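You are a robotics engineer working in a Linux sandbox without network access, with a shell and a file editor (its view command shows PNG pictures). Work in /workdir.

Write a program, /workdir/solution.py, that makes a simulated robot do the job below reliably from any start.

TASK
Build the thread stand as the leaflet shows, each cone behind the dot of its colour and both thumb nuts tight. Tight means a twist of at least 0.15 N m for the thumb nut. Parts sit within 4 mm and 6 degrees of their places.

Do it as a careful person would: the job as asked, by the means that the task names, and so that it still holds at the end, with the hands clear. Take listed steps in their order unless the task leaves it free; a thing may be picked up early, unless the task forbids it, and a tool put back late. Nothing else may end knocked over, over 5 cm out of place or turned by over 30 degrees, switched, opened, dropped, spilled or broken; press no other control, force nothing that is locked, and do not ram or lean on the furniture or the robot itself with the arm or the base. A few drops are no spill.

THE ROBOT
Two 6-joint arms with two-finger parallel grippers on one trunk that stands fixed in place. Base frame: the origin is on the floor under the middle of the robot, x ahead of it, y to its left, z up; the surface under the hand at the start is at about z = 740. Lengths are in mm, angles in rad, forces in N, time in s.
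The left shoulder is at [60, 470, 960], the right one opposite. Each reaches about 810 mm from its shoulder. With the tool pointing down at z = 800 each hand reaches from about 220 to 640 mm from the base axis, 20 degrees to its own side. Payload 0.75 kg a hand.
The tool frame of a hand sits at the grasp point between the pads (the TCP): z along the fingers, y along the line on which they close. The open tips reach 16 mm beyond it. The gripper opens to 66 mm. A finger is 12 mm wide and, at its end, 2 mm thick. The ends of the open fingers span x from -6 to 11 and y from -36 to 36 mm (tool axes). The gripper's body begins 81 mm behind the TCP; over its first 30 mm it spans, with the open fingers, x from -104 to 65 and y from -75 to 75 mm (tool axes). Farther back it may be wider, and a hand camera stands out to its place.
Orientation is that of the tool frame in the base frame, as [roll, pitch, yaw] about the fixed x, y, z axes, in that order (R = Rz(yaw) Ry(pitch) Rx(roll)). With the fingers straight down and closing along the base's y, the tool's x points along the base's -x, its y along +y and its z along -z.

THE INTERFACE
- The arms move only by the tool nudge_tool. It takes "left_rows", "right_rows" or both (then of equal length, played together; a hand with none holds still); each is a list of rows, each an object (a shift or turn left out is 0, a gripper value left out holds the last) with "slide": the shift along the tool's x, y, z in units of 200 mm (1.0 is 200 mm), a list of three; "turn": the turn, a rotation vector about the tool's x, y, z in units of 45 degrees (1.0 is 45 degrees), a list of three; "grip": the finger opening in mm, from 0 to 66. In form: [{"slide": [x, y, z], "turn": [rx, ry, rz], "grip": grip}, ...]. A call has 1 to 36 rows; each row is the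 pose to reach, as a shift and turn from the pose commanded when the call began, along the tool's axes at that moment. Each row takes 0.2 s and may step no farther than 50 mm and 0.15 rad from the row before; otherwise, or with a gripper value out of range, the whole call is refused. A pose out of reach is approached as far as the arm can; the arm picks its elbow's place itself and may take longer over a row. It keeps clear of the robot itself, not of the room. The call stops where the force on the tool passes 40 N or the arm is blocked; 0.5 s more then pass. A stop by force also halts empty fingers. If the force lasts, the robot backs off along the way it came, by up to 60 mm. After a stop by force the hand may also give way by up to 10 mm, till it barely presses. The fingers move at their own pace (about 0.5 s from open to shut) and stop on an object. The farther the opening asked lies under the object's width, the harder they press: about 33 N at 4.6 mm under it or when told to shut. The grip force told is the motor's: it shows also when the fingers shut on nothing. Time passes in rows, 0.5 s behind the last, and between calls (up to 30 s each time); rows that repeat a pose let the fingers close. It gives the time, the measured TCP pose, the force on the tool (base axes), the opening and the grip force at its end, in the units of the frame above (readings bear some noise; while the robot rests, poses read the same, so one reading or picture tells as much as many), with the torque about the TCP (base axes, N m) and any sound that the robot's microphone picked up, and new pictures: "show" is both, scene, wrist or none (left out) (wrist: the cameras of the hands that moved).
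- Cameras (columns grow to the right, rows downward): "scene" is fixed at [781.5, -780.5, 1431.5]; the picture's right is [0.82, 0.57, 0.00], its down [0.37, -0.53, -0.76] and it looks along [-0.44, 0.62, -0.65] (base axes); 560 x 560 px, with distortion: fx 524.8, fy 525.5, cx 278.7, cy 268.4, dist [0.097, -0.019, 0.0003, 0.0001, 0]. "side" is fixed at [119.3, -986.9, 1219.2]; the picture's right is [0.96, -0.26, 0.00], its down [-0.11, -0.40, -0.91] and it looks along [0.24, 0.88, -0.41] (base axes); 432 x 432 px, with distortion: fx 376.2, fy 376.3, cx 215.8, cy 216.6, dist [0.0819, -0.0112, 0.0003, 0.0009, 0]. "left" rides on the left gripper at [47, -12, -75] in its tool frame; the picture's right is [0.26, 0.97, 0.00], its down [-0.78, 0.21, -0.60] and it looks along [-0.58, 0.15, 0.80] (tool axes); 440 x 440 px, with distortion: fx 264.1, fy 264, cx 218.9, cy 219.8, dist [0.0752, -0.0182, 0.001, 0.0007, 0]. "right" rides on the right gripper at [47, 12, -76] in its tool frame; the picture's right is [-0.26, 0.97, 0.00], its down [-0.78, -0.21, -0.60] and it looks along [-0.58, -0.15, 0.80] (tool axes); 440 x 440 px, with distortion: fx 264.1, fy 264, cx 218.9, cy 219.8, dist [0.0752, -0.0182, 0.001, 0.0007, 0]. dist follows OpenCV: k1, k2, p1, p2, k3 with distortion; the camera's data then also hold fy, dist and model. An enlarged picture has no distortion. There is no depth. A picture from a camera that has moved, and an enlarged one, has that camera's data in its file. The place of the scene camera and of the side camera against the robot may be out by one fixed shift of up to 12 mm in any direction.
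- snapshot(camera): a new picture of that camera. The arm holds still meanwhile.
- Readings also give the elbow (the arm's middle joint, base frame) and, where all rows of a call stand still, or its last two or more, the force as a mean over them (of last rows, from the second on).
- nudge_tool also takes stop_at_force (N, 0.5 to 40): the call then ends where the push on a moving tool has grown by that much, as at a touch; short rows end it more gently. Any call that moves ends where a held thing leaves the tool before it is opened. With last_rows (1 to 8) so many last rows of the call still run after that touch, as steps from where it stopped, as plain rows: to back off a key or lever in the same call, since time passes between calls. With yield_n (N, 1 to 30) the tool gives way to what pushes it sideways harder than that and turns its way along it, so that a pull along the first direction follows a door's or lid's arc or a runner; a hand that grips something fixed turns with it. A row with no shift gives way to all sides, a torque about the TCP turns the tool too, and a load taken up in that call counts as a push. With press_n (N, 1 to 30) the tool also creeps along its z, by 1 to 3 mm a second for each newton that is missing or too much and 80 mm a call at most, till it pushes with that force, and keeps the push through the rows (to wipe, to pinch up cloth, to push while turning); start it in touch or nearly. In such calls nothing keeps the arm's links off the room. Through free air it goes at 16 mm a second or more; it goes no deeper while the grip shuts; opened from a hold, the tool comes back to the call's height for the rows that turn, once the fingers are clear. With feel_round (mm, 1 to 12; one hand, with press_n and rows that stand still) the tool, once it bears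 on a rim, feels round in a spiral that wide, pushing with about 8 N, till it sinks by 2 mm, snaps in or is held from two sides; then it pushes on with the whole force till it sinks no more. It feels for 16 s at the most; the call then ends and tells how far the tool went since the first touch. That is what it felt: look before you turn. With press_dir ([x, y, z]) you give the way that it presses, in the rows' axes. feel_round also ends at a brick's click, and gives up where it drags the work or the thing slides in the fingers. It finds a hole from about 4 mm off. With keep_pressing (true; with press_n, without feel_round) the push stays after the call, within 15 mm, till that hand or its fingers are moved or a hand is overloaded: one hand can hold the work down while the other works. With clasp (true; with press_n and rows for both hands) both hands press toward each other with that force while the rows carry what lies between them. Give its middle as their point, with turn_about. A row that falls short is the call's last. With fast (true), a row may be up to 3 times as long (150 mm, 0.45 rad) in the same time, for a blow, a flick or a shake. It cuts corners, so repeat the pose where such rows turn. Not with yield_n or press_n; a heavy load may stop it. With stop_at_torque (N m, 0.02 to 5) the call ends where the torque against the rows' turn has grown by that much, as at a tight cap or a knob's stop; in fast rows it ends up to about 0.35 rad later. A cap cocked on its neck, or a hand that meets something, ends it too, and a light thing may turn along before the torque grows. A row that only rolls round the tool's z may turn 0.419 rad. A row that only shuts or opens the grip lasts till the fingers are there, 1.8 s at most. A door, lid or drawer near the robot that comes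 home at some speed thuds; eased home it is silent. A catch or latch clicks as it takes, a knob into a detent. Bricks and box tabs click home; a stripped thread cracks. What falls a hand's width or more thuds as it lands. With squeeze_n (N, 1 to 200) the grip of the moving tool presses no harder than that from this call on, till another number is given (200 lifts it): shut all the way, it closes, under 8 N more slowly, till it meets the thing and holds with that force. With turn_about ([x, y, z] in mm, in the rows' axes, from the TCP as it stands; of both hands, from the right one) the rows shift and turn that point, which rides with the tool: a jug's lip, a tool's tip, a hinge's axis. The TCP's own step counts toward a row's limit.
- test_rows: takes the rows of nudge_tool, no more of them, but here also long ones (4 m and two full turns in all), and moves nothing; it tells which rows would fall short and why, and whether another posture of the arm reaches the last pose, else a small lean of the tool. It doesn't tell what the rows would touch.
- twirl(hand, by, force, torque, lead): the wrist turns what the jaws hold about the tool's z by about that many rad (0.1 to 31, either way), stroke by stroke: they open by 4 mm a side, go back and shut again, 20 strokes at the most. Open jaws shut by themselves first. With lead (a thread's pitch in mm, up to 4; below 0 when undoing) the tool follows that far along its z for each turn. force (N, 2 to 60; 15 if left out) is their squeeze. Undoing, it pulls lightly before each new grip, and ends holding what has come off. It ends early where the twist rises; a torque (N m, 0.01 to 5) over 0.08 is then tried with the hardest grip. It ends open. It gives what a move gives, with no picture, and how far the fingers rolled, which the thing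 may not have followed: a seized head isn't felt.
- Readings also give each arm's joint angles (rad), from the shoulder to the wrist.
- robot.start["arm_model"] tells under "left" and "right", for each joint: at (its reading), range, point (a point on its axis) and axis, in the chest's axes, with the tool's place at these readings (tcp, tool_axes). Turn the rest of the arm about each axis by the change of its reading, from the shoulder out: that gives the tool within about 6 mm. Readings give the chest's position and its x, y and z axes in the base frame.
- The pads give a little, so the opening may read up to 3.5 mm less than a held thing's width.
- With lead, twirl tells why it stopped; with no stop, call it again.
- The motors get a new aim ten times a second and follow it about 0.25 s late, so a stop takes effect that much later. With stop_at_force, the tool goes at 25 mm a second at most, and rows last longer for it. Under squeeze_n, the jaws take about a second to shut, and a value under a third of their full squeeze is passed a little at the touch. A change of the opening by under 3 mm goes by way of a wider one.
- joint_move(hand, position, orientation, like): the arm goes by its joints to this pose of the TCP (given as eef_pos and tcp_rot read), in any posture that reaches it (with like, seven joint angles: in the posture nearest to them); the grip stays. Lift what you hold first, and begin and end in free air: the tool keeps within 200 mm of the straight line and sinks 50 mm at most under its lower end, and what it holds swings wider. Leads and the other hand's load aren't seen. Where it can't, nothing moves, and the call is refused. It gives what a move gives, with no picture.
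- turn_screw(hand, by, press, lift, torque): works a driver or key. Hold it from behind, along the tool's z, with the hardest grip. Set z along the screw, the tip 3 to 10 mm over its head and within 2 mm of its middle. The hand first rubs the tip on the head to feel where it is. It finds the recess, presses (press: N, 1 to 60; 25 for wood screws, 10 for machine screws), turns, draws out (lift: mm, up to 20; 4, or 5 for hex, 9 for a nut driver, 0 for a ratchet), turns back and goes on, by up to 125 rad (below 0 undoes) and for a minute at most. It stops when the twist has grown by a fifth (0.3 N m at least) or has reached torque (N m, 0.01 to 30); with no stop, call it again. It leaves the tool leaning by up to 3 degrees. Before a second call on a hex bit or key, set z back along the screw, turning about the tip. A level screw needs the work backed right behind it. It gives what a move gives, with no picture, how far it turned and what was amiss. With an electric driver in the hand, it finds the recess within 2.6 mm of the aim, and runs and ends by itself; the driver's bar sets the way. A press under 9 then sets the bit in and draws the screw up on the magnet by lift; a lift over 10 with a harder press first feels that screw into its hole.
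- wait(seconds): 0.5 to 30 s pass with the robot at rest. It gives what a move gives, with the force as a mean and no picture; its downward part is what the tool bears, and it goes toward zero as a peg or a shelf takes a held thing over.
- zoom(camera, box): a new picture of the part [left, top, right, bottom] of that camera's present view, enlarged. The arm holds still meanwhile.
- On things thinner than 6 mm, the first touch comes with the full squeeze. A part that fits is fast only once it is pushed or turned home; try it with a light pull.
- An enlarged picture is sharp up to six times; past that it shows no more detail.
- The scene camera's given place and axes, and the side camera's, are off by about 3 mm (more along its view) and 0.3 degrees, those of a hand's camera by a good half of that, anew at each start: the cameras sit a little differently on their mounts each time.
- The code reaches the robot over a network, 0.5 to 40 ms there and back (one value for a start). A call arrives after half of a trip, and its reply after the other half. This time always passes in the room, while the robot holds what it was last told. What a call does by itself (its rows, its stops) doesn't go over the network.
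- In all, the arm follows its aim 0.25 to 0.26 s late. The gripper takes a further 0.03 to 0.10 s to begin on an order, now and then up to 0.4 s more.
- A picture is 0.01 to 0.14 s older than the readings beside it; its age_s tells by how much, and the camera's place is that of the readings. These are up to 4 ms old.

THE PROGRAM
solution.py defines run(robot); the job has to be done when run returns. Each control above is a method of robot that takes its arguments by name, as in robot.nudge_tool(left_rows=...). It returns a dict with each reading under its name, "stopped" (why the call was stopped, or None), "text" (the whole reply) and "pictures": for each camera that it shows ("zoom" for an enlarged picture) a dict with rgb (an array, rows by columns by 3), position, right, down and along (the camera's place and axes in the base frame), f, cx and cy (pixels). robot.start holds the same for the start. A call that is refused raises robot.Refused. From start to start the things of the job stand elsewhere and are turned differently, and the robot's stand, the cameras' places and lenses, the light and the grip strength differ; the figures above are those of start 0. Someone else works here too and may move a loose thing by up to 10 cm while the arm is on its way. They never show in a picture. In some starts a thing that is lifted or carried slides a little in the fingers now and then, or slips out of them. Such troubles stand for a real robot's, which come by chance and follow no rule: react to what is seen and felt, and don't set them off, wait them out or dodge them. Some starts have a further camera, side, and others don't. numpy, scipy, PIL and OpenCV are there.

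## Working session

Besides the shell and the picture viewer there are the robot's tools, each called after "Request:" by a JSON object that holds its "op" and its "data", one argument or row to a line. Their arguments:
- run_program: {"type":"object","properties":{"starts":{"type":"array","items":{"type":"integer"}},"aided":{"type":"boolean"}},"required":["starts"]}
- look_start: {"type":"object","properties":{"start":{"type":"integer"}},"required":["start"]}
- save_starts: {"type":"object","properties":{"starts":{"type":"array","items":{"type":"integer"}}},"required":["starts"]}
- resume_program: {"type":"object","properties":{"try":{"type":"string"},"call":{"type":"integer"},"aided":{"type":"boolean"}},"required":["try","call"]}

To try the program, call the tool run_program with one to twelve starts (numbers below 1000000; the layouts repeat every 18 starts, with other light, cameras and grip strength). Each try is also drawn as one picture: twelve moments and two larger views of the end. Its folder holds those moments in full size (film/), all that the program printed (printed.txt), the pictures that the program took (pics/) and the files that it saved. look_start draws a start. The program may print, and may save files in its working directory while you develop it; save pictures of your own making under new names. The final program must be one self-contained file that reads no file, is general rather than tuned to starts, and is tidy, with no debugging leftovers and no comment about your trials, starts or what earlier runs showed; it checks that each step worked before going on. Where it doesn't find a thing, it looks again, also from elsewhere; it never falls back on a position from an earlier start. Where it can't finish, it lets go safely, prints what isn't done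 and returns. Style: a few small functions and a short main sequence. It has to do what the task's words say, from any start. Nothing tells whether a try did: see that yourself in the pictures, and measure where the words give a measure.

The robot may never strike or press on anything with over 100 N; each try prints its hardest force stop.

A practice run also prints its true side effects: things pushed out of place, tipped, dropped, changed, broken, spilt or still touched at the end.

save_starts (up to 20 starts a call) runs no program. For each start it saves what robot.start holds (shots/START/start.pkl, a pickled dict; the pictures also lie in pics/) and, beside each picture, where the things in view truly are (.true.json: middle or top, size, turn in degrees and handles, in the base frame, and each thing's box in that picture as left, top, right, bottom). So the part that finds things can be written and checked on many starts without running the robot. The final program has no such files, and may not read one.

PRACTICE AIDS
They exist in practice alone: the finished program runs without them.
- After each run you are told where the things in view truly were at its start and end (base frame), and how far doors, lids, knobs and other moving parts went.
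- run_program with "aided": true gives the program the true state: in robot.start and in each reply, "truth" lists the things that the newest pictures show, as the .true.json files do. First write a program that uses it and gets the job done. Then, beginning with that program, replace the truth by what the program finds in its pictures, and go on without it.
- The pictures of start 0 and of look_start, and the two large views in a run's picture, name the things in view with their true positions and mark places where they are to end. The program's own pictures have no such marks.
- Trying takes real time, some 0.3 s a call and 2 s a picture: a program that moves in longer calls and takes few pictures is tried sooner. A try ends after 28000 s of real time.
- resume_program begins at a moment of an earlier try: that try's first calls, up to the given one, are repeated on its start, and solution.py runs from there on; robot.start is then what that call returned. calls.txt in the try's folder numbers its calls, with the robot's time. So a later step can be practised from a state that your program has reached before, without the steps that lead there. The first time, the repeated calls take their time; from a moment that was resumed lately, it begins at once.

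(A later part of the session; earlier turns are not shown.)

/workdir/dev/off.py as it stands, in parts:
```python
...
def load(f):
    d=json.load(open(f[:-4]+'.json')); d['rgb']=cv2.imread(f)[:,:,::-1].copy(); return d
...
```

```bash
cd /workdir && cat src/10_geom.py src/20_vision.py
```

```text
"""Builds the thread stand in the leaflet's order.

Bobbin, dishes, holders, cones, posts, guide bar, thumb nuts. The hand cameras
find every part by fitting its outline, and the stand's base doubles as the
target on which both arms are calibrated. Lengths are in mm and angles in rad;
a pose is a 4 x 4 matrix, and a part's frame sits in the middle of its foot.
"""
import itertools
from dataclasses import dataclass, field

import cv2
import numpy as np
from numpy import pi, radians
from numpy.linalg import inv, norm
from scipy.ndimage import gaussian_filter1d
from scipy.spatial.transform import Rotation


class Trouble(Exception):
    """A step did not work."""


# ---------------------------------------------------------------- geometry

def shift(point):
    pose = np.tile(np.eye(4), np.shape(point)[:-1] + (1, 1))
    pose[..., :3, 3] = point
    return pose


def up(height):
    return shift(np.multiply.outer(height, [0, 0, 1]))


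def spin(axis, angle):
    """Turn about the x, y or z axis (0, 1, 2)."""
    pose = np.tile(np.eye(4), np.shape(angle) + (1, 1))
    i, j = (axis + 1) % 3, (axis + 2) % 3
    pose[..., i, i] = pose[..., j, j] = np.cos(angle)
    pose[..., j, i] = np.sin(angle)
    pose[..., i, j] = -pose[..., j, i]
    return pose


def twist(step):
    """Pose from a shift and a rotation vector."""
    pose = shift(step[..., :3])
    pose[..., :3, :3] = Rotation.from_rotvec(step[..., 3:]).as_matrix()
    return pose


def untwist(pose):
    return np.concatenate([pose[..., :3, 3], Rotation.from_matrix(pose[..., :3, :3]).as_rotvec()], -1)


def put(pose, points):
    """Points of a frame in its parent's frame."""
    points = np.asarray(points, float)
    if points.ndim == 1:
        return pose[..., :3, :3] @ points + pose[..., :3, 3]
    return points @ np.swapaxes(pose[..., :3, :3], -1, -2) + pose[..., None, :3, 3]


def heading(pose):
    return np.arctan2(-pose[0, 1], pose[1, 1])


def slant(pose):
    return np.arccos(np.clip(pose[2, 2], -1, 1))


def apart(a, b):
    """Level distance between two poses."""
    return norm(a[..., :2, 3] - b[..., :2, 3], axis=-1)


def pointing(yaw, lean):
    """Fingers down; a negative lean swings the hand's camera over the fingertips."""
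    return spin(2, yaw) @ spin(1, pi - np.asarray(lean))


# -------------------------------------------------------------- kinematics

SIDES = {'right': -1, 'left': 1}
UPPER_ARM, FOREARM, HAND, ELBOW_BEND = 305.87, 300.0, 199.72, 0.196
JOINT_LOW = np.array([-2.0, -1.5, 0.52, -2.6, 0.3, -2.93])
JOINT_HIGH = np.array([2.0, 1.17, 2.75, 2.6, 2.1, 2.93])


def shoulder(side):
    return np.array([60.0, 470.0 * SIDES[side], 960.0])


def links(side, q):
    """Poses of elbow, wrist and tool."""
    elbow = shift(shoulder(side)) @ spin(2, q[..., 0]) @ spin(1, q[..., 1] + ELBOW_BEND) @ up(UPPER_ARM)
    wrist = elbow @ spin(1, q[..., 2] - ELBOW_BEND) @ up(FOREARM)
    return elbow, wrist, wrist @ spin(2, q[..., 3]) @ spin(1, q[..., 4]) @ spin(2, q[..., 5]) @ up(HAND)


def forward(side, q):
    return links(side, np.asarray(q))[2]


def inverse(side, tool):
    """Joint angles for tool poses; `reachable` tells which of them hold."""
    wrist = put(tool, [0, 0, -HAND]) - shoulder(side)
    span = norm(wrist, axis=-1)
    bend = np.arccos(np.clip((span ** 2 - UPPER_ARM ** 2 - FOREARM ** 2) / (2 * UPPER_ARM * FOREARM), -1, 1))
    waist = np.arctan2(wrist[..., 1], wrist[..., 0])
    lift = np.arccos(wrist[..., 2] / span) - np.arctan2(FOREARM * np.sin(bend), UPPER_ARM + FOREARM * np.cos(bend))
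    rest = spin(1, -lift - bend) @ spin(2, -waist) @ tool
    return np.stack([waist, lift - ELBOW_BEND, bend + ELBOW_BEND, np.arctan2(rest[..., 1, 2], rest[..., 0, 2]),
                     np.arccos(np.clip(rest[..., 2, 2], -1, 1)), np.arctan2(rest[..., 2, 1], -rest[..., 2, 0])], -1)


def reachable(q):
    return ((q > JOINT_LOW) & (q < JOINT_HIGH)).all(-1)


def weight_torque(q):
    """Torque of the arm's own weight on each joint, in N m."""
    nudged = np.asarray(q)[..., None, :] + np.vstack([np.zeros(6), 1e-4 * np.eye(6)])
    elbow, wrist, tool = links('right', nudged)
    energy = 9.81e-3 * (0.96 * elbow[..., 2, 3] + 0.43 * wrist[..., 2, 3] + 0.9 * put(tool, [-12, 0, -105])[..., 2])
    return (energy[..., :1] - energy[..., 1:]) / 1e-4


# ------------------------------------------------------------------ vision

class View:
    """An undistorted picture with the camera's place."""

    def __init__(self, picture):
        self.image = picture['rgb'].astype(np.float32)
        self.size = len(self.image)
        self.lens = np.array([[picture['f'], 0, picture['cx']], [0, picture['f'], picture['cy']], [0, 0, 1]])
        self.pose = shift(picture['position'])
        axes = np.array([picture['right'], picture['down'], picture['along']]).T
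        self.pose[:3, :3] = Rotation.from_matrix(axes).as_matrix()
        self.covered = np.zeros(self.image.shape[:2], np.uint8)
        self.joints = None

    def project(self, points):
        rays = put(inv(self.pose), points) @ self.lens.T
        return rays[..., :2] / np.maximum(rays[..., 2:], 1.0)

    def scale(self, point):
        """Pixels per mm at a point."""
        return self.lens[0, 0] / max(put(inv(self.pose), point)[2], 20.0)

    def sample(self, pixels, image=None):
        grid = np.clip(pixels, -9, 9999).astype(np.float32).reshape(len(pixels), -1, 2)
        image = self.image if image is None else image
        values = cv2.remap(image, grid, None, cv2.INTER_LINEAR, borderMode=cv2.BORDER_REPLICATE)
        return values.reshape(pixels.shape[:-1] + image.shape[2:])

    def shows(self, pixels):
        return (pixels.min(-1) > 3) & (pixels.max(-1) < self.size - 4) & (self.sample(pixels, self.covered) == 0)

    def without(self, bodies):
        """This view with convex bodies, given by their corners, masked out."""
        view = object.__new__(View)
        view.__dict__.update(self.__dict__, covered=self.covered.copy())
        for corners in bodies:
            ahead = corners[put(inv(self.pose), corners)[:, 2] > 8]
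            if len(ahead) > 2:
                cv2.fillConvexPoly(view.covered, cv2.convexHull(self.project(ahead).astype(np.int32)), 255)
        return view

    def plan(self, corner, size, step):
        """The picture as it falls on a level rectangle, and where that is seen."""
        camera = self.lens @ inv(self.pose)[:3]
        warp = np.c_[camera[:, :2] * step, camera @ np.r_[corner, 1]]
        size = tuple(int(n / step) for n in size)
        flags = cv2.WARP_INVERSE_MAP | cv2.INTER_LINEAR
        seen = cv2.warpPerspective(255 - self.covered, warp, size, flags=flags) == 255
        seen &= np.add.outer(warp[2, 1] * np.arange(size[1]), warp[2, 0] * np.arange(size[0])) + warp[2, 2] > 0
        return cv2.warpPerspective(self.image, warp, size, flags=flags), seen


# An outline is an array with one row for each edge point: place, direction and
# shade (1 if the picture is lighter to the left of the direction, -1 if darker).

def arc(centre, radius, shade, count=32, start=0.0, span=2 * pi):
    angle = start + (np.arange(count) + 0.5) / count * span
    cos, sin, zero = np.cos(angle), np.sin(angle), np.zeros(count)
    return np.c_[centre + radius * np.c_[cos, sin, zero], -sin, cos, zero, zero + shade]


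def line(start, end, shade, count):
    way = np.subtract(end, start)
    return np.c_[start + np.outer((np.arange(count) + 0.5) / count, way), np.tile([*way / norm(way), shade], (count, 1))]


def rectangle(centre, half_x, half_y, shade, spacing, corner=0.0):
    edges = []
    for k in range(4):
        a, b = (half_y, half_x) if k % 2 else (half_x, half_y)
        frame = shift(centre) @ spin(2, k * pi / 2)
        edges.append(line(*put(frame, [[a, corner - b, 0], [a, b - corner, 0]]), shade, int(2 * b / spacing)))
        if corner > 2:
            edges.append(arc(put(frame, [a - corner, b - corner, 0]), corner, shade, 5, k * pi / 2, pi / 2))
    return np.vstack(edges)


def flanks(solid, eye, shade, count):
    """The two silhouette lines of an upright frustum (x, y, r0, z0, r1, z1)."""
    x, y, r0, z0, r1, z1 = solid
    ratio = (r0 + (r1 - r0) * (eye[2] - z0) / (z1 - z0)) / max(np.hypot(eye[0] - x, eye[1] - y), 1e-6)
    if abs(ratio) >= 1:
        return np.zeros((0, 7))
    edges = []
    for side in (1, -1):
        frame = shift([x, y, 0]) @ spin(2, np.arctan2(eye[1] - y, eye[0] - x) + side * np.arccos(ratio))
        edges.append(line(*put(frame, [[r0, 0, z0], [r1, 0, z1]])[::side], shade, count))
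    return np.vstack(edges)


def facing(edges, eye):
    """Which points of a level, anticlockwise outline have their wall towards the eye."""
    return (eye[0] - edges[:, 0]) * edges[:, 4] > (eye[1] - edges[:, 1]) * edges[:, 3]


def unhidden(edges, eye, solids):
    """The edge points that no upright frustum hides from the eye."""
    x, y, r0, z0, r1, z1 = np.array(solids, float).T
    px, py, pz = edges[:, :3].T[..., None]
    dx, dy, dz = (eye - edges[:, :3]).T[..., None]
    enter, leave = np.sort([(z0 + 0.1 - pz) / dz, (z1 - 0.1 - pz) / dz], 0).clip(0, 1)
    slope = (r1 - r0) / (z1 - z0)
    radius, growth = r0 - 0.2 + slope * (pz - z0), slope * dz
    a = dx ** 2 + dy ** 2 - growth ** 2
    b = (px - x) * dx + (py - y) * dy - radius * growth
    c = (px - x) ** 2 + (py - y) ** 2 - radius ** 2
    t = np.array([enter, leave, np.clip(-b / np.maximum(a, 1e-9), enter, leave)])
    return edges[~((enter < leave) & (((a * t + 2 * b) * t + c).min(0) < 0)).any(1)]


def projected(view, shape, pose):
    """Those points of a shape's outline that are in view: rows, pixels and normals to their left."""
    edges = shape(put(inv(pose), view.pose[:3, 3]))
    pixels = view.project(put(pose, edges[:, :3]))
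    along = view.project(put(pose, edges[:, :3] + 0.1 * edges[:, 3:6])) - pixels
    normals = along[:, ::-1] * [1, -1] / (norm(along, axis=1, keepdims=True) + 1e-9)
    keep = view.shows(pixels)
    return edges[keep], pixels[keep], normals[keep]


def find_edges(view, pixels, normals, shades, reach):
    """The likeliest edge along each normal, and whether there is one."""
    across = np.arange(-reach - 3, reach + 3.1, 0.5)
    grid = (pixels[:, None, None] + across[:, None, None] * normals[:, None, None]
            + np.linspace(-2, 2, 4)[:, None] * (normals[:, ::-1] * [1, -1])[:, None, None])
    profile = 20 * np.sqrt(view.sample(grid).mean(2) + 4)
    slope = 2 * gaussian_filter1d(profile, 1.6, axis=1, order=1)
    strength = norm(slope, axis=2) * (slope.sum(2) * shades[:, None] >= 0)
    before, peak, after = strength[:, 5:-7], strength[:, 6:-6], strength[:, 7:-5]
    merit = peak * (peak >= before) * (peak >= after) * np.exp(-(across[6:-6] / reach) ** 2)
    best = np.arange(len(pixels)), merit.argmax(1)
    fine = 0.25 * (before - after)[best] / np.minimum((before - 2 * peak + after)[best], -1e-6)
    found = pixels + (across[6:-6][best[1]] + fine.clip(-0.5, 0.5))[:, None] * normals
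    return found, (merit[best] > 0) & (peak[best] > 4) & view.shows(found)


@dataclass
class Match:
    pose: np.ndarray
    share: float = 0.0      # of the outline in view, how much lies on an edge
    count: int = 0
    information: np.ndarray = None


def fit(view, shape, start, slack, reaches):
    """Moves a shape onto the picture's edges; slack is the start's spread in mm and degrees."""
    prior = np.diag(np.r_[slack[:3], radians(slack[3:])] ** -2.0)
    probes = np.vstack([np.zeros(6), np.diag([1e-2] * 3 + [1e-4] * 3)])
    step = np.zeros(6)
    for reach in reaches:
        edges, pixels, normals = projected(view, shape, start @ twist(step))
        if len(edges) < 8:
            return Match(start)
        found, good = find_edges(view, pixels, normals, edges[:, 6], reach)
        for _ in range(5):
            misses = ((view.project(put(start @ twist(step + probes), edges[:, :3])) - found) * normals).sum(-1)
            slopes = (misses[1:] - misses[0]) / probes.sum(0)[:, None]
            weights = good / (1 + (5 * misses[0] / reach) ** 2) / (reach / 4) ** 2
            information = (slopes * weights) @ slopes.T
            step -= np.linalg.solve(information + prior, (slopes * weights) @ misses[0] + prior @ step)
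    close = good & (abs(misses[0]) < 0.4 * reaches[-1])
    return Match(start @ twist(step), close.mean(), int(close.sum()), information)


def best_of(view, shape, poses, blur=1.0):
    """Of poses that lie close together, the one whose outline follows the picture's edges best."""
    middle = poses[len(poses) // 2]
    edges, _, normals = projected(view, shape, middle)
    if len(edges) < 8:
        return middle
    image = cv2.GaussianBlur(20 * np.sqrt(view.image + 4), (0, 0), blur)
    pixels = view.project(put(poses, edges[:, :3]))
    across, along = (view.sample(pixels + blur * way, image) - view.sample(pixels - blur * way, image)
                     for way in (normals, normals[:, ::-1] * [1, -1]))
    power, stray = (across ** 2).sum(-1), (along ** 2).sum(-1)
    merit = (power * (across.sum(-1) * edges[:, 6] >= 0) - stray) / (power + stray + 150)
    return poses[(merit * view.shows(pixels)).sum(1).argmax()]


def around(pose, radius, count=11):
    """Poses on a level grid around a pose."""
    steps = np.linspace(-radius, radius, count)
    return shift([(x, y, 0) for x in steps for y in steps]) @ pose


def ring_response(image, seen, rings):
    """How well concentric circles (radius in pixels, shade) match around each pixel of a plan."""
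    image = cv2.GaussianBlur(20 * np.sqrt(image + 4), (0, 0), 0.8)
    dx, dy = (cv2.Sobel(image, -1, *order, scale=1 / 4) for order in ((1, 0), (0, 1)))
    xx, xy, yy = (dx * dx).sum(2), (dx * dy).sum(2), (dy * dy).sum(2)
    gain = cv2.erode(seen.astype(np.float32), np.ones((5, 5))) / (xx + yy + 100)
    total = 0
    for radius, shade in rings:
        y, x = np.mgrid[-int(radius) - 2:int(radius) + 3, -int(radius) - 2:int(radius) + 3]
        band, angle = np.exp(-(np.hypot(x, y) - radius) ** 2), np.arctan2(y, x) * (1 if shade else 2)
        if shade:
            cos, sin = (-shade * d.sum(2) * np.sqrt(gain / 3) for d in (dx, dy))
        else:
            cos, sin = (xx - yy) * gain, 2 * xy * gain
        total += (cv2.filter2D(cos, -1, band * np.cos(angle)) + cv2.filter2D(sin, -1, band * np.sin(angle))) / band.sum()
    return total / len(rings)


def best_rectangle(feature, corner, step, patches):
    """Best level pose, lying roughly crosswise, for weighted patches (x, y, half x, half y, weight) on a plan."""
    half = int(max(np.hypot(abs(x) + a, abs(y) + b) for x, y, a, b, _ in patches) / step) + 2
    rows, columns = np.mgrid[-half:half + 1, -half:half + 1] * step
    results = []
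    for yaw in radians(np.arange(-126, -53, 2)):
        u, v = columns * np.cos(yaw) + rows * np.sin(yaw), rows * np.cos(yaw) - columns * np.sin(yaw)
        kernel = sum(weight * np.clip(np.minimum(a - abs(u - x), b - abs(v - y)) / step + 0.5, 0, 1)
                     for x, y, a, b, weight in patches)
        response = cv2.filter2D(feature.astype(np.float32), -1, kernel / kernel.clip(0).sum(),
                                borderType=cv2.BORDER_CONSTANT)
        _, merit, _, (column, row) = cv2.minMaxLoc(response)
        results.append((merit, shift(corner + step * np.array([column, row, 0])) @ spin(2, yaw)))
    return max(results, key=lambda result: result[0])
```

```bash
cd /workdir && cat src/40_arm.py dev/build.sh dev/devhead.py dev/tail_survey.py; cat dev/off.py; cat tmp/mont.py
```

```text
# --------------------------------------------------------------------- arm

SAG = radians([0, 0.135, 0.11, 0.5, 0.4, 0])                # per N m of weight
FRICTION = radians([0.14, 0.1, 0.12, 0.24, 0.3, 0.25])      # how far a joint trails its aim
LOAD_FRICTION = radians([0, 0.09, 0.1, 0.1, 0.1, 0])        # more of that per N m
BACKLASH = radians([0.02, 0.01, 0.04, 0.05, 0.05, 0.07])
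OPEN = 66.0


class Arm:
    """One arm. Its joint angles are the readings plus the calibrated offsets."""

    def __init__(self, robot, side):
        self.robot, self.side = robot, side
        self.errors = np.zeros(14)      # joint offsets, camera mount, flex of shoulder and elbow
        self.reading, self.play, self.way = None, np.zeros(6), np.zeros(6)
        self.note(robot.start)
        self.aim = self.read_pose
        self.start_view = View(robot.start['pictures'][side])
        self.mount = inv(self.read_pose) @ self.start_view.pose
        self.load = self.hold = None    # the part in the fingers and its pose in the tool's frame

    def note(self, reply):
        self.reply = reply
        self.gap = reply[self.side + '_finger_gap']
        self.read_pose = shift(reply[self.side + '_eef_pos'])
        self.read_pose[:3, :3] = Rotation.from_euler('xyz', reply[self.side + '_tcp_rot']).as_matrix()
        before, self.reading = self.reading, inverse(self.side, self.read_pose)
        if before is not None:
            self.play = np.clip(self.play + before - self.reading, -BACKLASH, BACKLASH)

    def offsets(self, q, errors=None):
        errors = self.errors if errors is None else errors
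        return errors[:6] + weight_torque(q) * np.r_[0, errors[12:], 0, 0, 0]

    @property
    def q(self):
        return self.reading + self.play + self.offsets(self.reading)

    @property
    def tool(self):
        return forward(self.side, self.q)

    def camera(self, joints, errors):
        return forward(self.side, joints + self.offsets(joints, errors)) @ self.mount @ twist(errors[6:12])

    def look(self, point=None, width=None):
        """A picture from this hand, if wanted enlarged to so many mm around a point; fingers are masked."""
        whole, joints = self.start_view, self.reading + self.play
        whole.pose = self.camera(joints, self.errors)
        box = [0, 0, whole.size, whole.size]
        if point is not None:
            half = np.clip(whole.scale(point) * width / 2, whole.size / 12, whole.size / 2)
            middle = np.clip(whole.project(point), half, whole.size - half)
            box = np.r_[middle - half, middle + half].round().tolist()
        view = View(self.robot.zoom(camera=self.side, box=box)['pictures']['zoom'])
        view.pose, view.joints = whole.pose, joints
        finger = np.array([(side * x, self.gap / 2 + y, z) for side in (1, -1) for x, y, z in
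                           [(8, -1.5, 18.5), (8, 4, 18.5), (28, 5, -42), (28, 29, -42), (20, 7, -70), (20, 29, -70)]])
        return view.without([put(self.tool, finger * [1, side, 1]) for side in (1, -1)])

    def aims(self, path, pace):
        """Poses to command so that the soft joints follow a path; long steps are split."""
        steps = [self.q]
        for q in path:
            move = untwist(inv(forward(self.side, np.linspace(steps[-1], q, 9)[:-1]))
                           @ forward(self.side, np.linspace(steps[-1], q, 9)[1:]))
            size = 8 * max(norm(move[:, :3], axis=1).max() / 45, norm(move[:, 3:], axis=1).max() / 0.14)
            size = max(size, abs(q - steps[-1]).max() / 0.2)
            steps += list(np.linspace(steps[-1], q, int(size / pace) + 2)[1:])
        ways, way = [], self.way * 0
        for change in np.diff(steps, axis=0):
            way = np.clip(way + change / radians(0.12), -1, 1)
            ways.append(way)
        steps = np.array(steps[1:])
        torque = weight_torque(steps)
        lead = np.array(ways) * (FRICTION + LOAD_FRICTION * abs(torque)) - SAG * torque
        return forward(self.side, steps - self.offsets(steps) + lead)

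    def rows(self, aims, grip=None):
        """Rows for nudge_tool that lead through these poses."""
        steps = untwist(inv(self.aim) @ aims)
        self.aim = aims[-1]
        return [{'slide': (step[:3] / 200).tolist(), 'turn': (step[3:] / (pi / 4)).tolist(),
                 **({} if grip is None else {'grip': float(grip)})} for step in steps]

    def send(self, aims, grip=None, **options):
        for first in range(0, len(aims), 36):
            rows = self.rows(aims[first:first + 36], grip)
            self.note(self.robot.nudge_tool(**{self.side + '_rows': rows}, **options))

    def follow(self, path, grip=None, pace=2.0):
        aims = self.aims(path, pace)
        self.send(np.concatenate([aims, aims[-1:]]), grip, fast=True)


#!/bin/bash
cd /workdir; cat src/*.py > solution.py; if [ -n "$1" ]; then cat dev/devhead.py dev/tail_$1.py >> solution.py; fi; python3 -c "import ast;ast.parse(open('solution.py').read())"


# ================= DEV =================
import pickle, time, sys, traceback
LOG=[]
class Rec:
    def __init__(s,robot): s.r=robot; s.Refused=robot.Refused; s.start=robot.start; s.n=0; s.t=0; s.truth=robot.start.get('truth'); LOG.append(('start',{},s.strip(robot.start),0))
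    def strip(s,r):
        d=dict(r); d['pictures']={k:{a:b for a,b in v.items() if a!='rgb'} for k,v in r.get('pictures',{}).items()}; return d
    def __getattr__(s,name):
        def f(**kw):
            t=time.time(); r=getattr(s.r,name)(**kw); s.n+=1; s.t=r.get('t',s.t)
            if r.get('truth'): s.truth=r['truth']
            LOG.append((name,kw,s.strip(r),time.time()-t)); return r
        return f
    def save(s): pickle.dump(LOG,open('log.pkl','wb'))
np.set_printoptions(precision=2,suppress=True,linewidth=170)
SURVEY=[(400,150,55,-28),(380,130,10,-5),(400,170,140,-20),(420,250,0,-30),(420,480,-20,-30),(490,450,-10,-5),(470,250,10,-5)]
def run(robot):
    rb=Rec(robot); t0=time.time()
    try:
        A={s:Arm(rb,s) for s in SIDES}
        park=lambda s:inverse(s,shift([270,SIDES[s]*430,1060])@pointing(0,0))
        for s,a in A.items(): a.follow([park(s)],0)
        for i in range(2):
            for j in range(2): rb.zoom(camera='scene',box=[60+i*230,90+j*230,300+i*230,330+j*230])
        for s,a in A.items():
            k=SIDES[s]
            for x,y,yaw,lean in SURVEY:
                R=pointing(radians(-k*yaw),radians(lean)); T=shift([x,k*y+(40 if y<200 else 0),1120])@R@shift(-a.mount[:3,3])
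                for i in range(30):
                    q=inverse(s,T)
                    if reachable(q): break
                    d=shoulder(s)-T[:3,3]; d[2]=0; T=shift(d/norm(d)*8)@T
                a.follow([q]); a.look()
            a.follow([park(s)],0)
    finally: rb.save(); print(time.time()-t0)
import numpy as np, json, cv2, pickle, glob, sys
from scipy.spatial.transform import Rotation as Rot
from scipy.optimize import least_squares
sys.path.insert(0,'/workdir/tmp')
from mont import mont
np.set_printoptions(precision=2,suppress=True,linewidth=170)
def load(f):
    d=json.load(open(f[:-4]+'.json')); d['rgb']=cv2.imread(f)[:,:,::-1].copy(); return d
class Cam:
    def __init__(s,d):
        s.img=d['rgb']; s.p=np.array(d['position'],float)
        U,_,V=np.linalg.svd(np.array([d['right'],d['down'],d['along']]).T); s.R=U@V
        s.f=np.array([d['f'],d.get('fy',d['f'])]); s.c=np.array([d['cx'],d['cy']]); s.k=np.array(d.get('dist',np.zeros(5)),float)
    def proj(s,P,p=None,R=None):
        X=(np.asarray(P,float)-(s.p if p is None else p))@(s.R if R is None else R)
        z=np.maximum(X[...,2],1);x=X[...,0]/z;y=X[...,1]/z;r=np.minimum(x*x+y*y,2);k=s.k
        g=1+k[0]*r+k[1]*r*r
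        return np.stack([x*g+2*k[2]*x*y+k[3]*(r+2*x*x),y*g+k[2]*(r+2*y*y)+2*k[3]*x*y],-1)*s.f+s.c
    def ray(s,uv):
        K=np.array([[s.f[0],0,s.c[0]],[0,s.f[1],s.c[1]],[0,0,1]])
        x=cv2.undistortPoints(np.array(uv,float).reshape(-1,1,2),K,s.k).reshape(-1,2)
        return (np.c_[x,np.ones(len(x))]@s.R.T).reshape(np.shape(uv)[:-1]+(3,))
    def hit(s,uv,z):
        d=s.ray(uv); return s.p+d*((z-s.p[2])/d[...,2:])
    def height(s,uv,xy):
        d=s.ray(uv); t=(np.array(xy[:2])-s.p[:2])@d[:2]/(d[:2]@d[:2]); return (s.p+t*d)[2]
import sys
from PIL import Image, ImageDraw
def mont(files,out,cols=3,size=None,labels=None):
    ims=[Image.open(f).convert('RGB') if isinstance(f,str) else Image.fromarray(f) for f in files]
    if size: ims=[i.resize((size,int(size*i.size[1]/i.size[0])),Image.LANCZOS) for i in ims]
    w=max(i.size[0] for i in ims);h=max(i.size[1] for i in ims)
    rows=(len(ims)+cols-1)//cols
    M=Image.new('RGB',(w*cols,h*rows))
    for k,i in enumerate(ims):
        M.paste(i,((k%cols)*w,(k//cols)*h))
        t=labels[k] if labels else (files[k].split('/')[-1] if isinstance(files[k],str) else str(k))
        ImageDraw.Draw(M).text(((k%cols)*w+3,(k//cols)*h+3),str(t),fill=(255,255,0))
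    M.save(out)
if __name__=='__main__':
    mont(sys.argv[4:],sys.argv[1],int(sys.argv[2]),int(sys.argv[3]) or None)
```

```bash
cd /workdir && python3 tmp/mont.py tmp/a.png 2 560 start0/pics/000_scene.png start0/pics/000_side.png start0/pics/000_left.png start0/pics/000_right.png; ls runs/009_start8/pics | head -50; ls runs/006_start2/pics | wc -l; cat tmp/t3.py | head -60
```

```text
000_left.json
000_left.png
000_right.json
000_right.png
000_scene.json
000_scene.png
000_side.json
000_side.png
003_zoom.json
003_zoom.png
004_zoom.json
004_zoom.png
005_zoom.json
005_zoom.png
006_zoom.json
006_zoom.png
008_zoom.json
008_zoom.png
011_zoom.json
011_zoom.png
013_zoom.json
013_zoom.png
016_zoom.json
016_zoom.png
018_zoom.json
018_zoom.png
020_zoom.json
020_zoom.png
022_zoom.json
022_zoom.png
026_zoom.json
026_zoom.png
028_zoom.json
028_zoom.png
031_zoom.json
031_zoom.png
033_zoom.json
033_zoom.png
035_zoom.json
035_zoom.png
038_zoom.json
038_zoom.png
040_zoom.json
040_zoom.png
52
import sys; sys.path.insert(0,'dev')
from fit0 import *
exec(open('dev/kin0.py').read())
V=pickle.load(open('tmp/V.pkl','rb'))
def skew(v): return np.array([[0,-v[2],v[1]],[v[2],0,-v[0]],[-v[1],v[0],0]])
def prep(v):
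    h=v['h'];r=v['r']; p=np.array(r[h+'_eef_pos']);R=Rot.from_euler('xyz',r[h+'_tcp_rot']).as_matrix(); q=ik(h,p,R)
    _,_,O,A=chain(h,q); cp=v['cp']
    y=np.r_[v['Rb']@v['p']+v['pb']-cp,200*Rot.from_matrix(v['Rb']@v['R']@v['cR'].T).as_rotvec()]
    B=np.kron(np.eye(2),v['Rb']); C=B@np.linalg.inv(v['H'])@B.T*.5**2+np.eye(6)*.15**2
    tw=lambda o,a:np.r_[np.cross(a,cp-o),200*a]*np.pi/180
    J=np.array([tw(o,a) for o,a in zip(O,A)]).T
    ms=[(.8,(O[1]+O[2]*2)/3,1),(.85,(O[2]+O[3])/2,2),(.9,p+R@[-12,0,-105],5)]
    tau=np.array([sum(np.cross(c-O[i],[0,0,-9.81e-3*m])@A[i] for m,c,k in ms if k>=i) for i in range(6)])
    dq=q-joints(v['rp'],h)
    F={'off':J,'cam':np.c_[np.r_[R,0*R],np.array([tw(cp,a) for a in R.T]).T],'world':np.c_[np.eye(6)[:,:3],tw(v['pb'],Z)],
       'tilt':np.array([tw(O[0],a) for a in np.eye(3)[:2]]).T,'sag':(J*tau)[:,1:],'gsign':(J*np.tanh(tau/.03))[:,3:],'msign':J*np.sign(dq),'gain':J*(q-[.9,.5,1.2,0,1.4,0]),'sin':J[:,5:]*np.sin(q[5]),'cos':J[:,5:]*np.cos(q[5]),
       'len':np.array([np.r_[(O[2]-O[1])/306,0,0,0],np.r_[A[3],0,0,0]]).T}
    return dict(y=y,W=np.linalg.cholesky(np.linalg.inv(C)).T,F=F,q=q,tau=tau,J=J,dq=dq,d=p-cp)
PR=dict(off=2,cam=np.array([2,2,2,.2,.2,.2]),world=np.array([3,3,3,.5]),tilt=.3,sag=1,gsign=.5,msign=.5,gain=1,len=2,sin=1,cos=1)
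if __name__=='__main__':
 for st in ('start0','start9'):
  for h in ('right','left'):
    D=[prep(v) for v in V if v['h']==h and st in v['run']]; print('=====',st,h,len(D))
    for keys in (['off','cam','world'],['off','cam','world','sag'],['off','cam','world','sag','gsign'],['off','cam','world','sag','gsign','msign'],list(PR)):
        A=[np.hstack([d['F'][k]*PR[k] for k in keys]) for d in D]; M=np.vstack([d['W']@a for d,a in zip(D,A)]); y=np.concatenate([d['W']@d['y'] for d in D])
        x=np.linalg.solve(M.T@M+np.eye(M.shape[1]),M.T@y); E=np.array([d['y']-a@x for d,a in zip(D,A)])
        print(keys[-1],'chi',np.std(y-M@x).round(2),np.std(E,0))
        if keys[-1] in ('msign','cos'):
            i=0;s=''
            for k in keys: n=D[0]['F'][k].shape[1]; s+=f' {k}{x[i:i+n]*PR[k]}'; i+=n
            print('   ',s)
```

View /workdir/tmp/a.png

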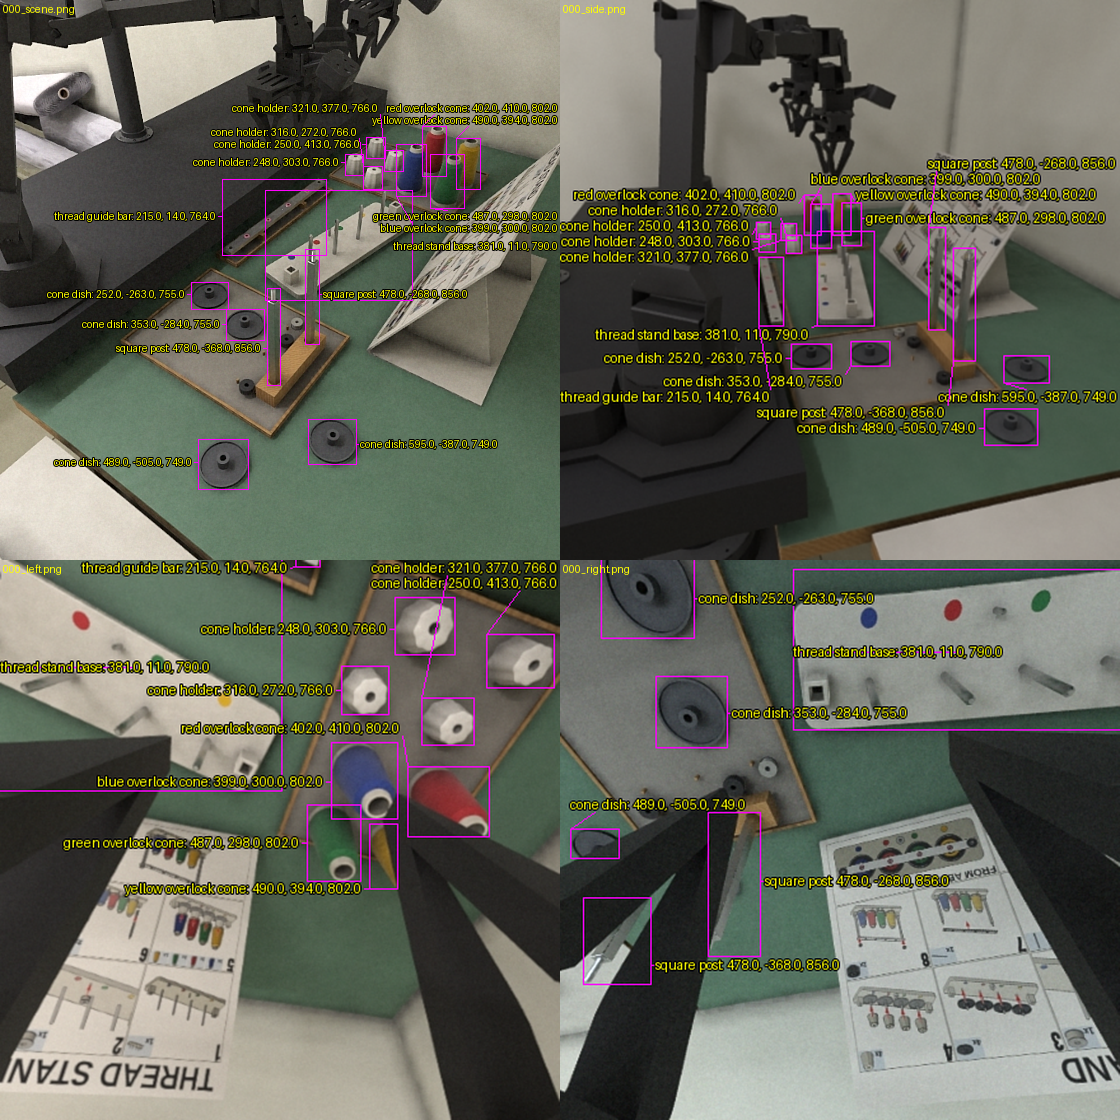

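```bash
cd /workdir && cat dev/fit0.py; cat tmp/t2.py | head -50; python3 -c "
import pickle
d=pickle.load(open('shots/0/start.pkl','rb'));print(d.keys());print({k:v for k,v in d['pictures']['left'].items() if k!='rgb'})"; cat shots/0/pics/000_scene.true.json | head -c 900
```

```text
from off import *
from scipy.ndimage import gaussian_filter1d
Z=np.array([0,0,1.])
def circle(c,r,n=24,a0=0,a1=2*np.pi):
    a=a0+(np.arange(n)+.5)/n*(a1-a0); N=np.c_[np.cos(a),np.sin(a),0*a]
    return np.array(c,float)+r*N,N[:,[1,0,2]]*[-1,1,0]
def line(a,b,n):
    a=np.array(a,float);b=np.array(b,float);t=(np.arange(n)[:,None]+.5)/n
    return a+t*(b-a),np.tile((b-a)/np.linalg.norm(b-a),(n,1))
def flanks(c,r0,z0,r1,z1,eye,n):
    d=eye[:2]-c; D=np.linalg.norm(d); re=r0+(r1-r0)*(eye[2]-z0)/(z1-z0)
    a=np.arctan2(d[1],d[0]); b=np.arccos(np.clip(re/D,-1,1)); out=[]
    for s in (1,-1):
        u=np.array([np.cos(a+s*b),np.sin(a+s*b)]); P,T=line([*(c+r0*u),z0],[*(c+r1*u),z1],n); out.append((P,T*s))
    return out
def hidden(P,eye,solids):
    x,y,r0,z0,r1,z1=np.array(solids,float).T; D=eye-P; dz=D[:,2:]+1e-9
    ta,tb=(z0-P[:,2:])/dz,(z1-P[:,2:])/dz; lo=np.maximum(np.minimum(ta,tb),1e-3); hi=np.minimum(np.maximum(ta,tb),1)
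    k=(r1-r0)/(z1-z0); ra=r0+k*(P[:,2:]-z0); rb=k*dz; ax=P[:,:1]-x; ay=P[:,1:2]-y
    A=D[:,:1]**2+D[:,1:2]**2-rb*rb; B=ax*D[:,:1]+ay*D[:,1:2]-ra*rb; C=ax*ax+ay*ay-ra*ra
    g=lambda t:(A*t+2*B)*t+C
    return (lo<hi)&(np.minimum(np.minimum(g(lo),g(hi)),g(np.clip(-B/np.maximum(A,1e-9),lo,hi)))<0)
G0=dict(top=15,pitch=74,sy=12,sr=4,st=101,dy=-40,dr=7,py=-36,pr=2.8,pt=34,kx=161,kt=44,ko=10.3,ki=6.3,cr=14,fil=0.4,bot=0.3,dz=0.2)
def base_edges(g,eye):
    E=[];top=g['top']
    sol=[(k*g['pitch'],g['sy'],g['sr']+2,top,g['sr']+2,g['st']+2) for k in (-1.5,-.5,.5,1.5)]+[(0,g['py'],g['pr']+2,top,g['pr']+2,g['pt']+2)]+[(s*g['kx'],g['sy'],16,top,16,g['kt']+1) for s in (-1,1)]
    def add(name,PT,own=None,ok=True):
        P,T=PT; E.append((name,P,T,np.full(len(P),-1 if own is None else own)))
    a,b,r=177,55,g['cr']
    O=[line([-a+r,-b,0],[a-r,-b,0],50),line([a,-b+r,0],[a,b-r,0],14),line([a-r,b,0],[r-a,b,0],50),line([-a,b-r,0],[-a,r-b,0],14)]
    O+=[circle([sx*(a-r),sy*(b-r),0],r,4,k*np.pi/2,(k+1)*np.pi/2) for k,(sx,sy) in enumerate([(1,1),(-1,1),(-1,-1),(1,-1)])]
    for P,T in O:
        N=T[:,[1,0,2]]*[1,-1,0]; front=((eye-P)*N).sum(1)>0
        P[:,2]=np.where(front,g['bot'],top-g['fil']); add('out',(P,T))
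    for i,k in enumerate((-1.5,-.5,.5,1.5)):
        P,T=circle([k*g['pitch'],g['dy'],top+g['dz']],g['dr']); add('dot',(P,-T))
        for e in flanks(np.array([k*g['pitch'],g['sy']]),g['sr'],top+3,g['sr'],g['st']-5,eye,12): add('sp',e,i)
    for e in flanks(np.array([0,g['py']]),g['pr'],top+2,g['pr'],g['pt']-3,eye,5): add('pin',e,4)
    for i,s in enumerate((-1,1)):
        c=np.array([s*g['kx'],g['sy'],g['kt']])
        for k in range(4):
            Q=Rot.from_euler('z',90*k,degrees=True).as_matrix()
            P,T=line(c+Q@[g['ki'],-5,0],c+Q@[g['ki'],5,0],6); add('sock',(P,-T),5+i)
    P,T,own=[np.concatenate([e[i] for e in E]) for i in (1,2,3)]
    return np.concatenate([[e[0]]*len(e[1]) for e in E]),P,T,~(hidden(P,eye,sol)&(own[:,None]!=np.arange(len(sol)))).any(1)
def measure(cam,uv,nrm,L,signed,mask=None):
    if not hasattr(cam,'fl'): cam.fl=cam.img.astype(np.float32)
    s=np.arange(-L-3,L+3.01,.5); t=np.arange(-2,2.1,1); tan=nrm[:,::-1]*[1,-1]
    X=(uv[:,None,None]+s[None,:,None,None]*nrm[:,None,None]+t[None,None,:,None]*tan[:,None,None]).astype(np.float32)
    X=np.clip(X,-1000,2000)
    pr=cv2.remap(cam.fl,X.reshape(len(uv),-1,2),None,cv2.INTER_LINEAR,borderMode=cv2.BORDER_REPLICATE).reshape(len(uv),len(s),len(t),3).mean(2)
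    d=gaussian_filter1d(pr,1.6,axis=1,order=1)*2; m=np.linalg.norm(d,axis=2)
    m=np.where(signed[:,None]&(d.sum(2)>0),0,m)
    w=m*np.exp(-.5*(s/L)**2); w[:,:6]=0; w[:,-6:]=0
    w[:,1:-1]*=(m[:,1:-1]>=m[:,2:])&(m[:,1:-1]>=m[:,:-2])
    k=np.clip(w.argmax(1),6,len(s)-7); i=np.arange(len(uv)); a,b,c=m[i,k-1],m[i,k],m[i,k+1]
    off=s[k]+.25*(a-c)/np.minimum(a-2*b+c,-1e-6)
    q=uv+np.clip(off,-L,L)[:,None]*nrm; H=cam.img.shape[0]
    ok=(w.max(1)>0)&(b>5)&(q.min(1)>3)&(q.max(1)<H-4)&(uv.min(1)>3)&(uv.max(1)<H-4)
    if mask is not None:
        for x in (q,uv):
            j=np.clip(x,0,H-1).astype(int); ok&=~mask[j[:,1],j[:,0]]
    return q,ok,b
def upd(p,R,x): return p+x[:3],Rot.from_rotvec(x[3:6]/200).as_matrix()@R
def match(cam,p,R,model,L,mask,unsigned=('sp','pin')):
    n,P,T,vis=model(p); uv=cam.proj(P,p,R); t=cam.proj(P+T*.1,p,R)-uv; t/=np.linalg.norm(t,axis=1)[:,None]+1e-9
    nrm=np.c_[-t[:,1],t[:,0]]
    q,ok,st=measure(cam,uv,nrm,L,~np.isin(n,unsigned),mask)
    return n,P,q,nrm,ok&vis&((P-p)@R[:,2]>20)
def track(cam,p,R,model,Ls,mask=None):
    for L in Ls:
        n,P,q,nrm,ok=match(cam,p,R,model,L,mask)
        if L>6: ok&=np.isin(n,['out','dot'])
        f=lambda x:np.r_[((cam.proj(P[ok],*upd(p,R,x))-q[ok])*nrm[ok]).sum(1),x*.01]
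        r=least_squares(f,np.zeros(6),loss='cauchy',f_scale=L/6); p,R=upd(p,R,r.x)
    return p,R,r.fun[:-6],(n,P,q,nrm,ok)
def fingers(cam):
    m=(cv2.GaussianBlur(cam.img,(0,0),1.5).max(2)<55).astype(np.uint8); m=cv2.morphologyEx(m,cv2.MORPH_OPEN,np.ones((7,7)))
    n,lab,st,_=cv2.connectedComponentsWithStats(m); m=np.isin(lab,[i for i in range(1,n) if st[i,4]>3000]).astype(np.uint8)
    return cv2.dilate(m,np.ones((13,13)))>0
def draw(cam,p,R,info,k=2):
    n,P,q,nrm,ok=info; im=cv2.resize(cam.img,None,fx=k,fy=k,interpolation=cv2.INTER_CUBIC); uv=cam.proj(P,p,R)
    for a,b,o in zip(uv,q,ok):
        if abs(a).max()<2000: cv2.circle(im,tuple(((a+.5)*k).astype(int)),1,(0,255,0) if o else (255,0,255),-1)
        if o and np.linalg.norm(a-b)>.8: cv2.circle(im,tuple(((b+.5)*k).astype(int)),1,(255,0,0),-1)
    return im
import sys; sys.path.insert(0,'dev')
from fit0 import *
exec(open('dev/kin0.py').read())
V=[]
for run,yaw,pb in (('003_start0',-102,[381,11,740.]),('004_start0',-102,[381,11,740.]),('004_start9',99,[375,3,740.])):
  Rb=Rot.from_euler('z',yaw,degrees=True).as_matrix(); pb=np.array(pb); LG=pickle.load(open(f'runs/{run}/log.pkl','rb'))
  for h in ('right','left'):
    L=[(l,LG[max(i-1,0)]) for i,l in enumerate(LG) if h in l[2]['pictures']]
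    for (l,lp),f in zip(L,sorted(glob.glob(f'runs/{run}/pics/*{h}.png'))):
        c=Cam(load(f)); p0=(c.p-pb)@Rb; R0=Rb.T@c.R; m=fingers(c)
        p,R,res,info=track(c,p0,R0,lambda e:base_edges(G0,e),[36,30,20,12,6,3,2],m)
        if len(res)>170 and np.median(abs(res))<.5: V.append(dict(f=f,c=c,p=p,R=R,m=m,h=h,run=run,Rb=Rb,pb=pb,r=l[2],rp=lp[2]))
        else: print('bad',f,len(res),np.median(abs(res)))
g=dict(G0); K=[k for k in g if k not in ('st','dz')]
for it in range(5):
    H=np.eye(len(K))*.1; b=np.zeros(len(K)); RS={}
    for v in V:
        c=v['c']; v['p'],v['R'],res,(n,P,q,nrm,ok)=track(c,v['p'],v['R'],lambda e:base_edges(g,e),[2.5],v['m'])
        f=lambda P,x:((c.proj(P[ok],*upd(v['p'],v['R'],x))-q[ok])*nrm[ok]).sum(1)
        r0=f(P,np.zeros(6)); Jx=np.array([(f(P,np.eye(6)[i]*.01)-r0)/.01 for i in range(6)]).T
        Jg=np.array([(f(base_edges({**g,k:g[k]+.01},v['p'])[1],np.zeros(6))-f(base_edges(g,v['p'])[1],np.zeros(6)))/.01 for k in K]).T
        w=1/np.sqrt(1+(r0/.3)**2)*(abs(Jg).max(1)<20); Jx*=w[:,None];Jg*=w[:,None]; Jg-=Jx@np.linalg.lstsq(Jx,Jg,rcond=None)[0]
        H+=Jg.T@Jg; b+=Jg.T@(r0*w); v['H']=Jx.T@Jx
        for k in set(n[ok]): RS.setdefault(k,[]).extend(r0[n[ok]==k])
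    d=-np.linalg.solve(H,b)
    for k,x in zip(K,d): g[k]+=x
print({k:round(float(x),2) for k,x in g.items()},{str(k):round(float(np.median(np.abs(x))),3) for k,x in RS.items()},len(V))
for v in V: v['cp'],v['cR']=v['c'].p,v['c'].R; del v['c'],v['m']
pickle.dump(V,open('tmp/V.pkl','wb'))
dict_keys(['stopped', 'text', 't', 'left_eef_pos', 'left_tcp_rot', 'left_wrist_force', 'left_torque', 'left_finger_gap', 'left_grip_force', 'left_joint angles', 'left_elbow', 'right_eef_pos', 'right_tcp_rot', 'right_wrist_force', 'right_torque', 'right_finger_gap', 'right_grip_force', 'right_joint angles', 'right_elbow', 'chest position', 'chest axes', 'pictures', 'arm_model'])
{'position': array([ 269.9,  145.9, 1154.4]), 'right': array([-0.2525,  0.9675,  0.0157]), 'down': array([0.7812, 0.1942, 0.5933]), 'along': array([ 0.571 ,  0.1621, -0.8048]), 'f': 264.1, 'cx': 218.9, 'cy': 219.8, 'fy': 264.0, 'dist': array([ 0.0752, -0.0182,  0.001 ,  0.0007,  0.    ]), 'model': 'radial', 'age_s': 0.046}
{"time_s": 0.0, "things": [{"name": "thread stand base", "centre": [381.0, 11.0, 790.0], "size": [354.0, 110.0, 101.0], "yaw": -102.0, "tilt": 0, "foot_top_z": [740.0, 841.0], "box": [265, 190, 412, 300]}, {"name": "cone dish", "centre": [489.0, -505.0, 749.0], "size": [69.0, 69.0, 18.0], "yaw": 79.0, "tilt": 0, "foot_top_z": [740.0, 758.0], "box": [198, 439, 248, 489]}, {"name": "cone holder", "centre": [248.0, 303.0, 766.0], "size": [46.0, 46.0, 40.0], "yaw": -91.0, "tilt": 0, "foot_top_z": [746.0, 786.0], "box": [345, 154, 363, 175]}, {"name": "yellow overlock cone", "centre": [490.0, 394.0, 802.0], "size": [59.0, 59.0, 112.0], "yaw": -112.0, "tilt": 0, "foot_top_z": [746.0, 858.0], "box": [456, 138, 480, 189]}, {"name": "cone dish", "centre": [252.0, -263.0, 755.0], "size": [69.0, 69.0, 18.0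], "yaw": -90.0, "tilt": 0, "foot_top_z": [746.0, 764.0], "box": [191, 282, 228, 309]}, {"name
```

```bash
cd /workdir && ls runs/006_start2/pics/*zoom.png | wc -l && python3 tmp/mont.py tmp/a.png 6 260 $(ls runs/006_start2/pics/*zoom.png | head -24)
```

```text
11
```

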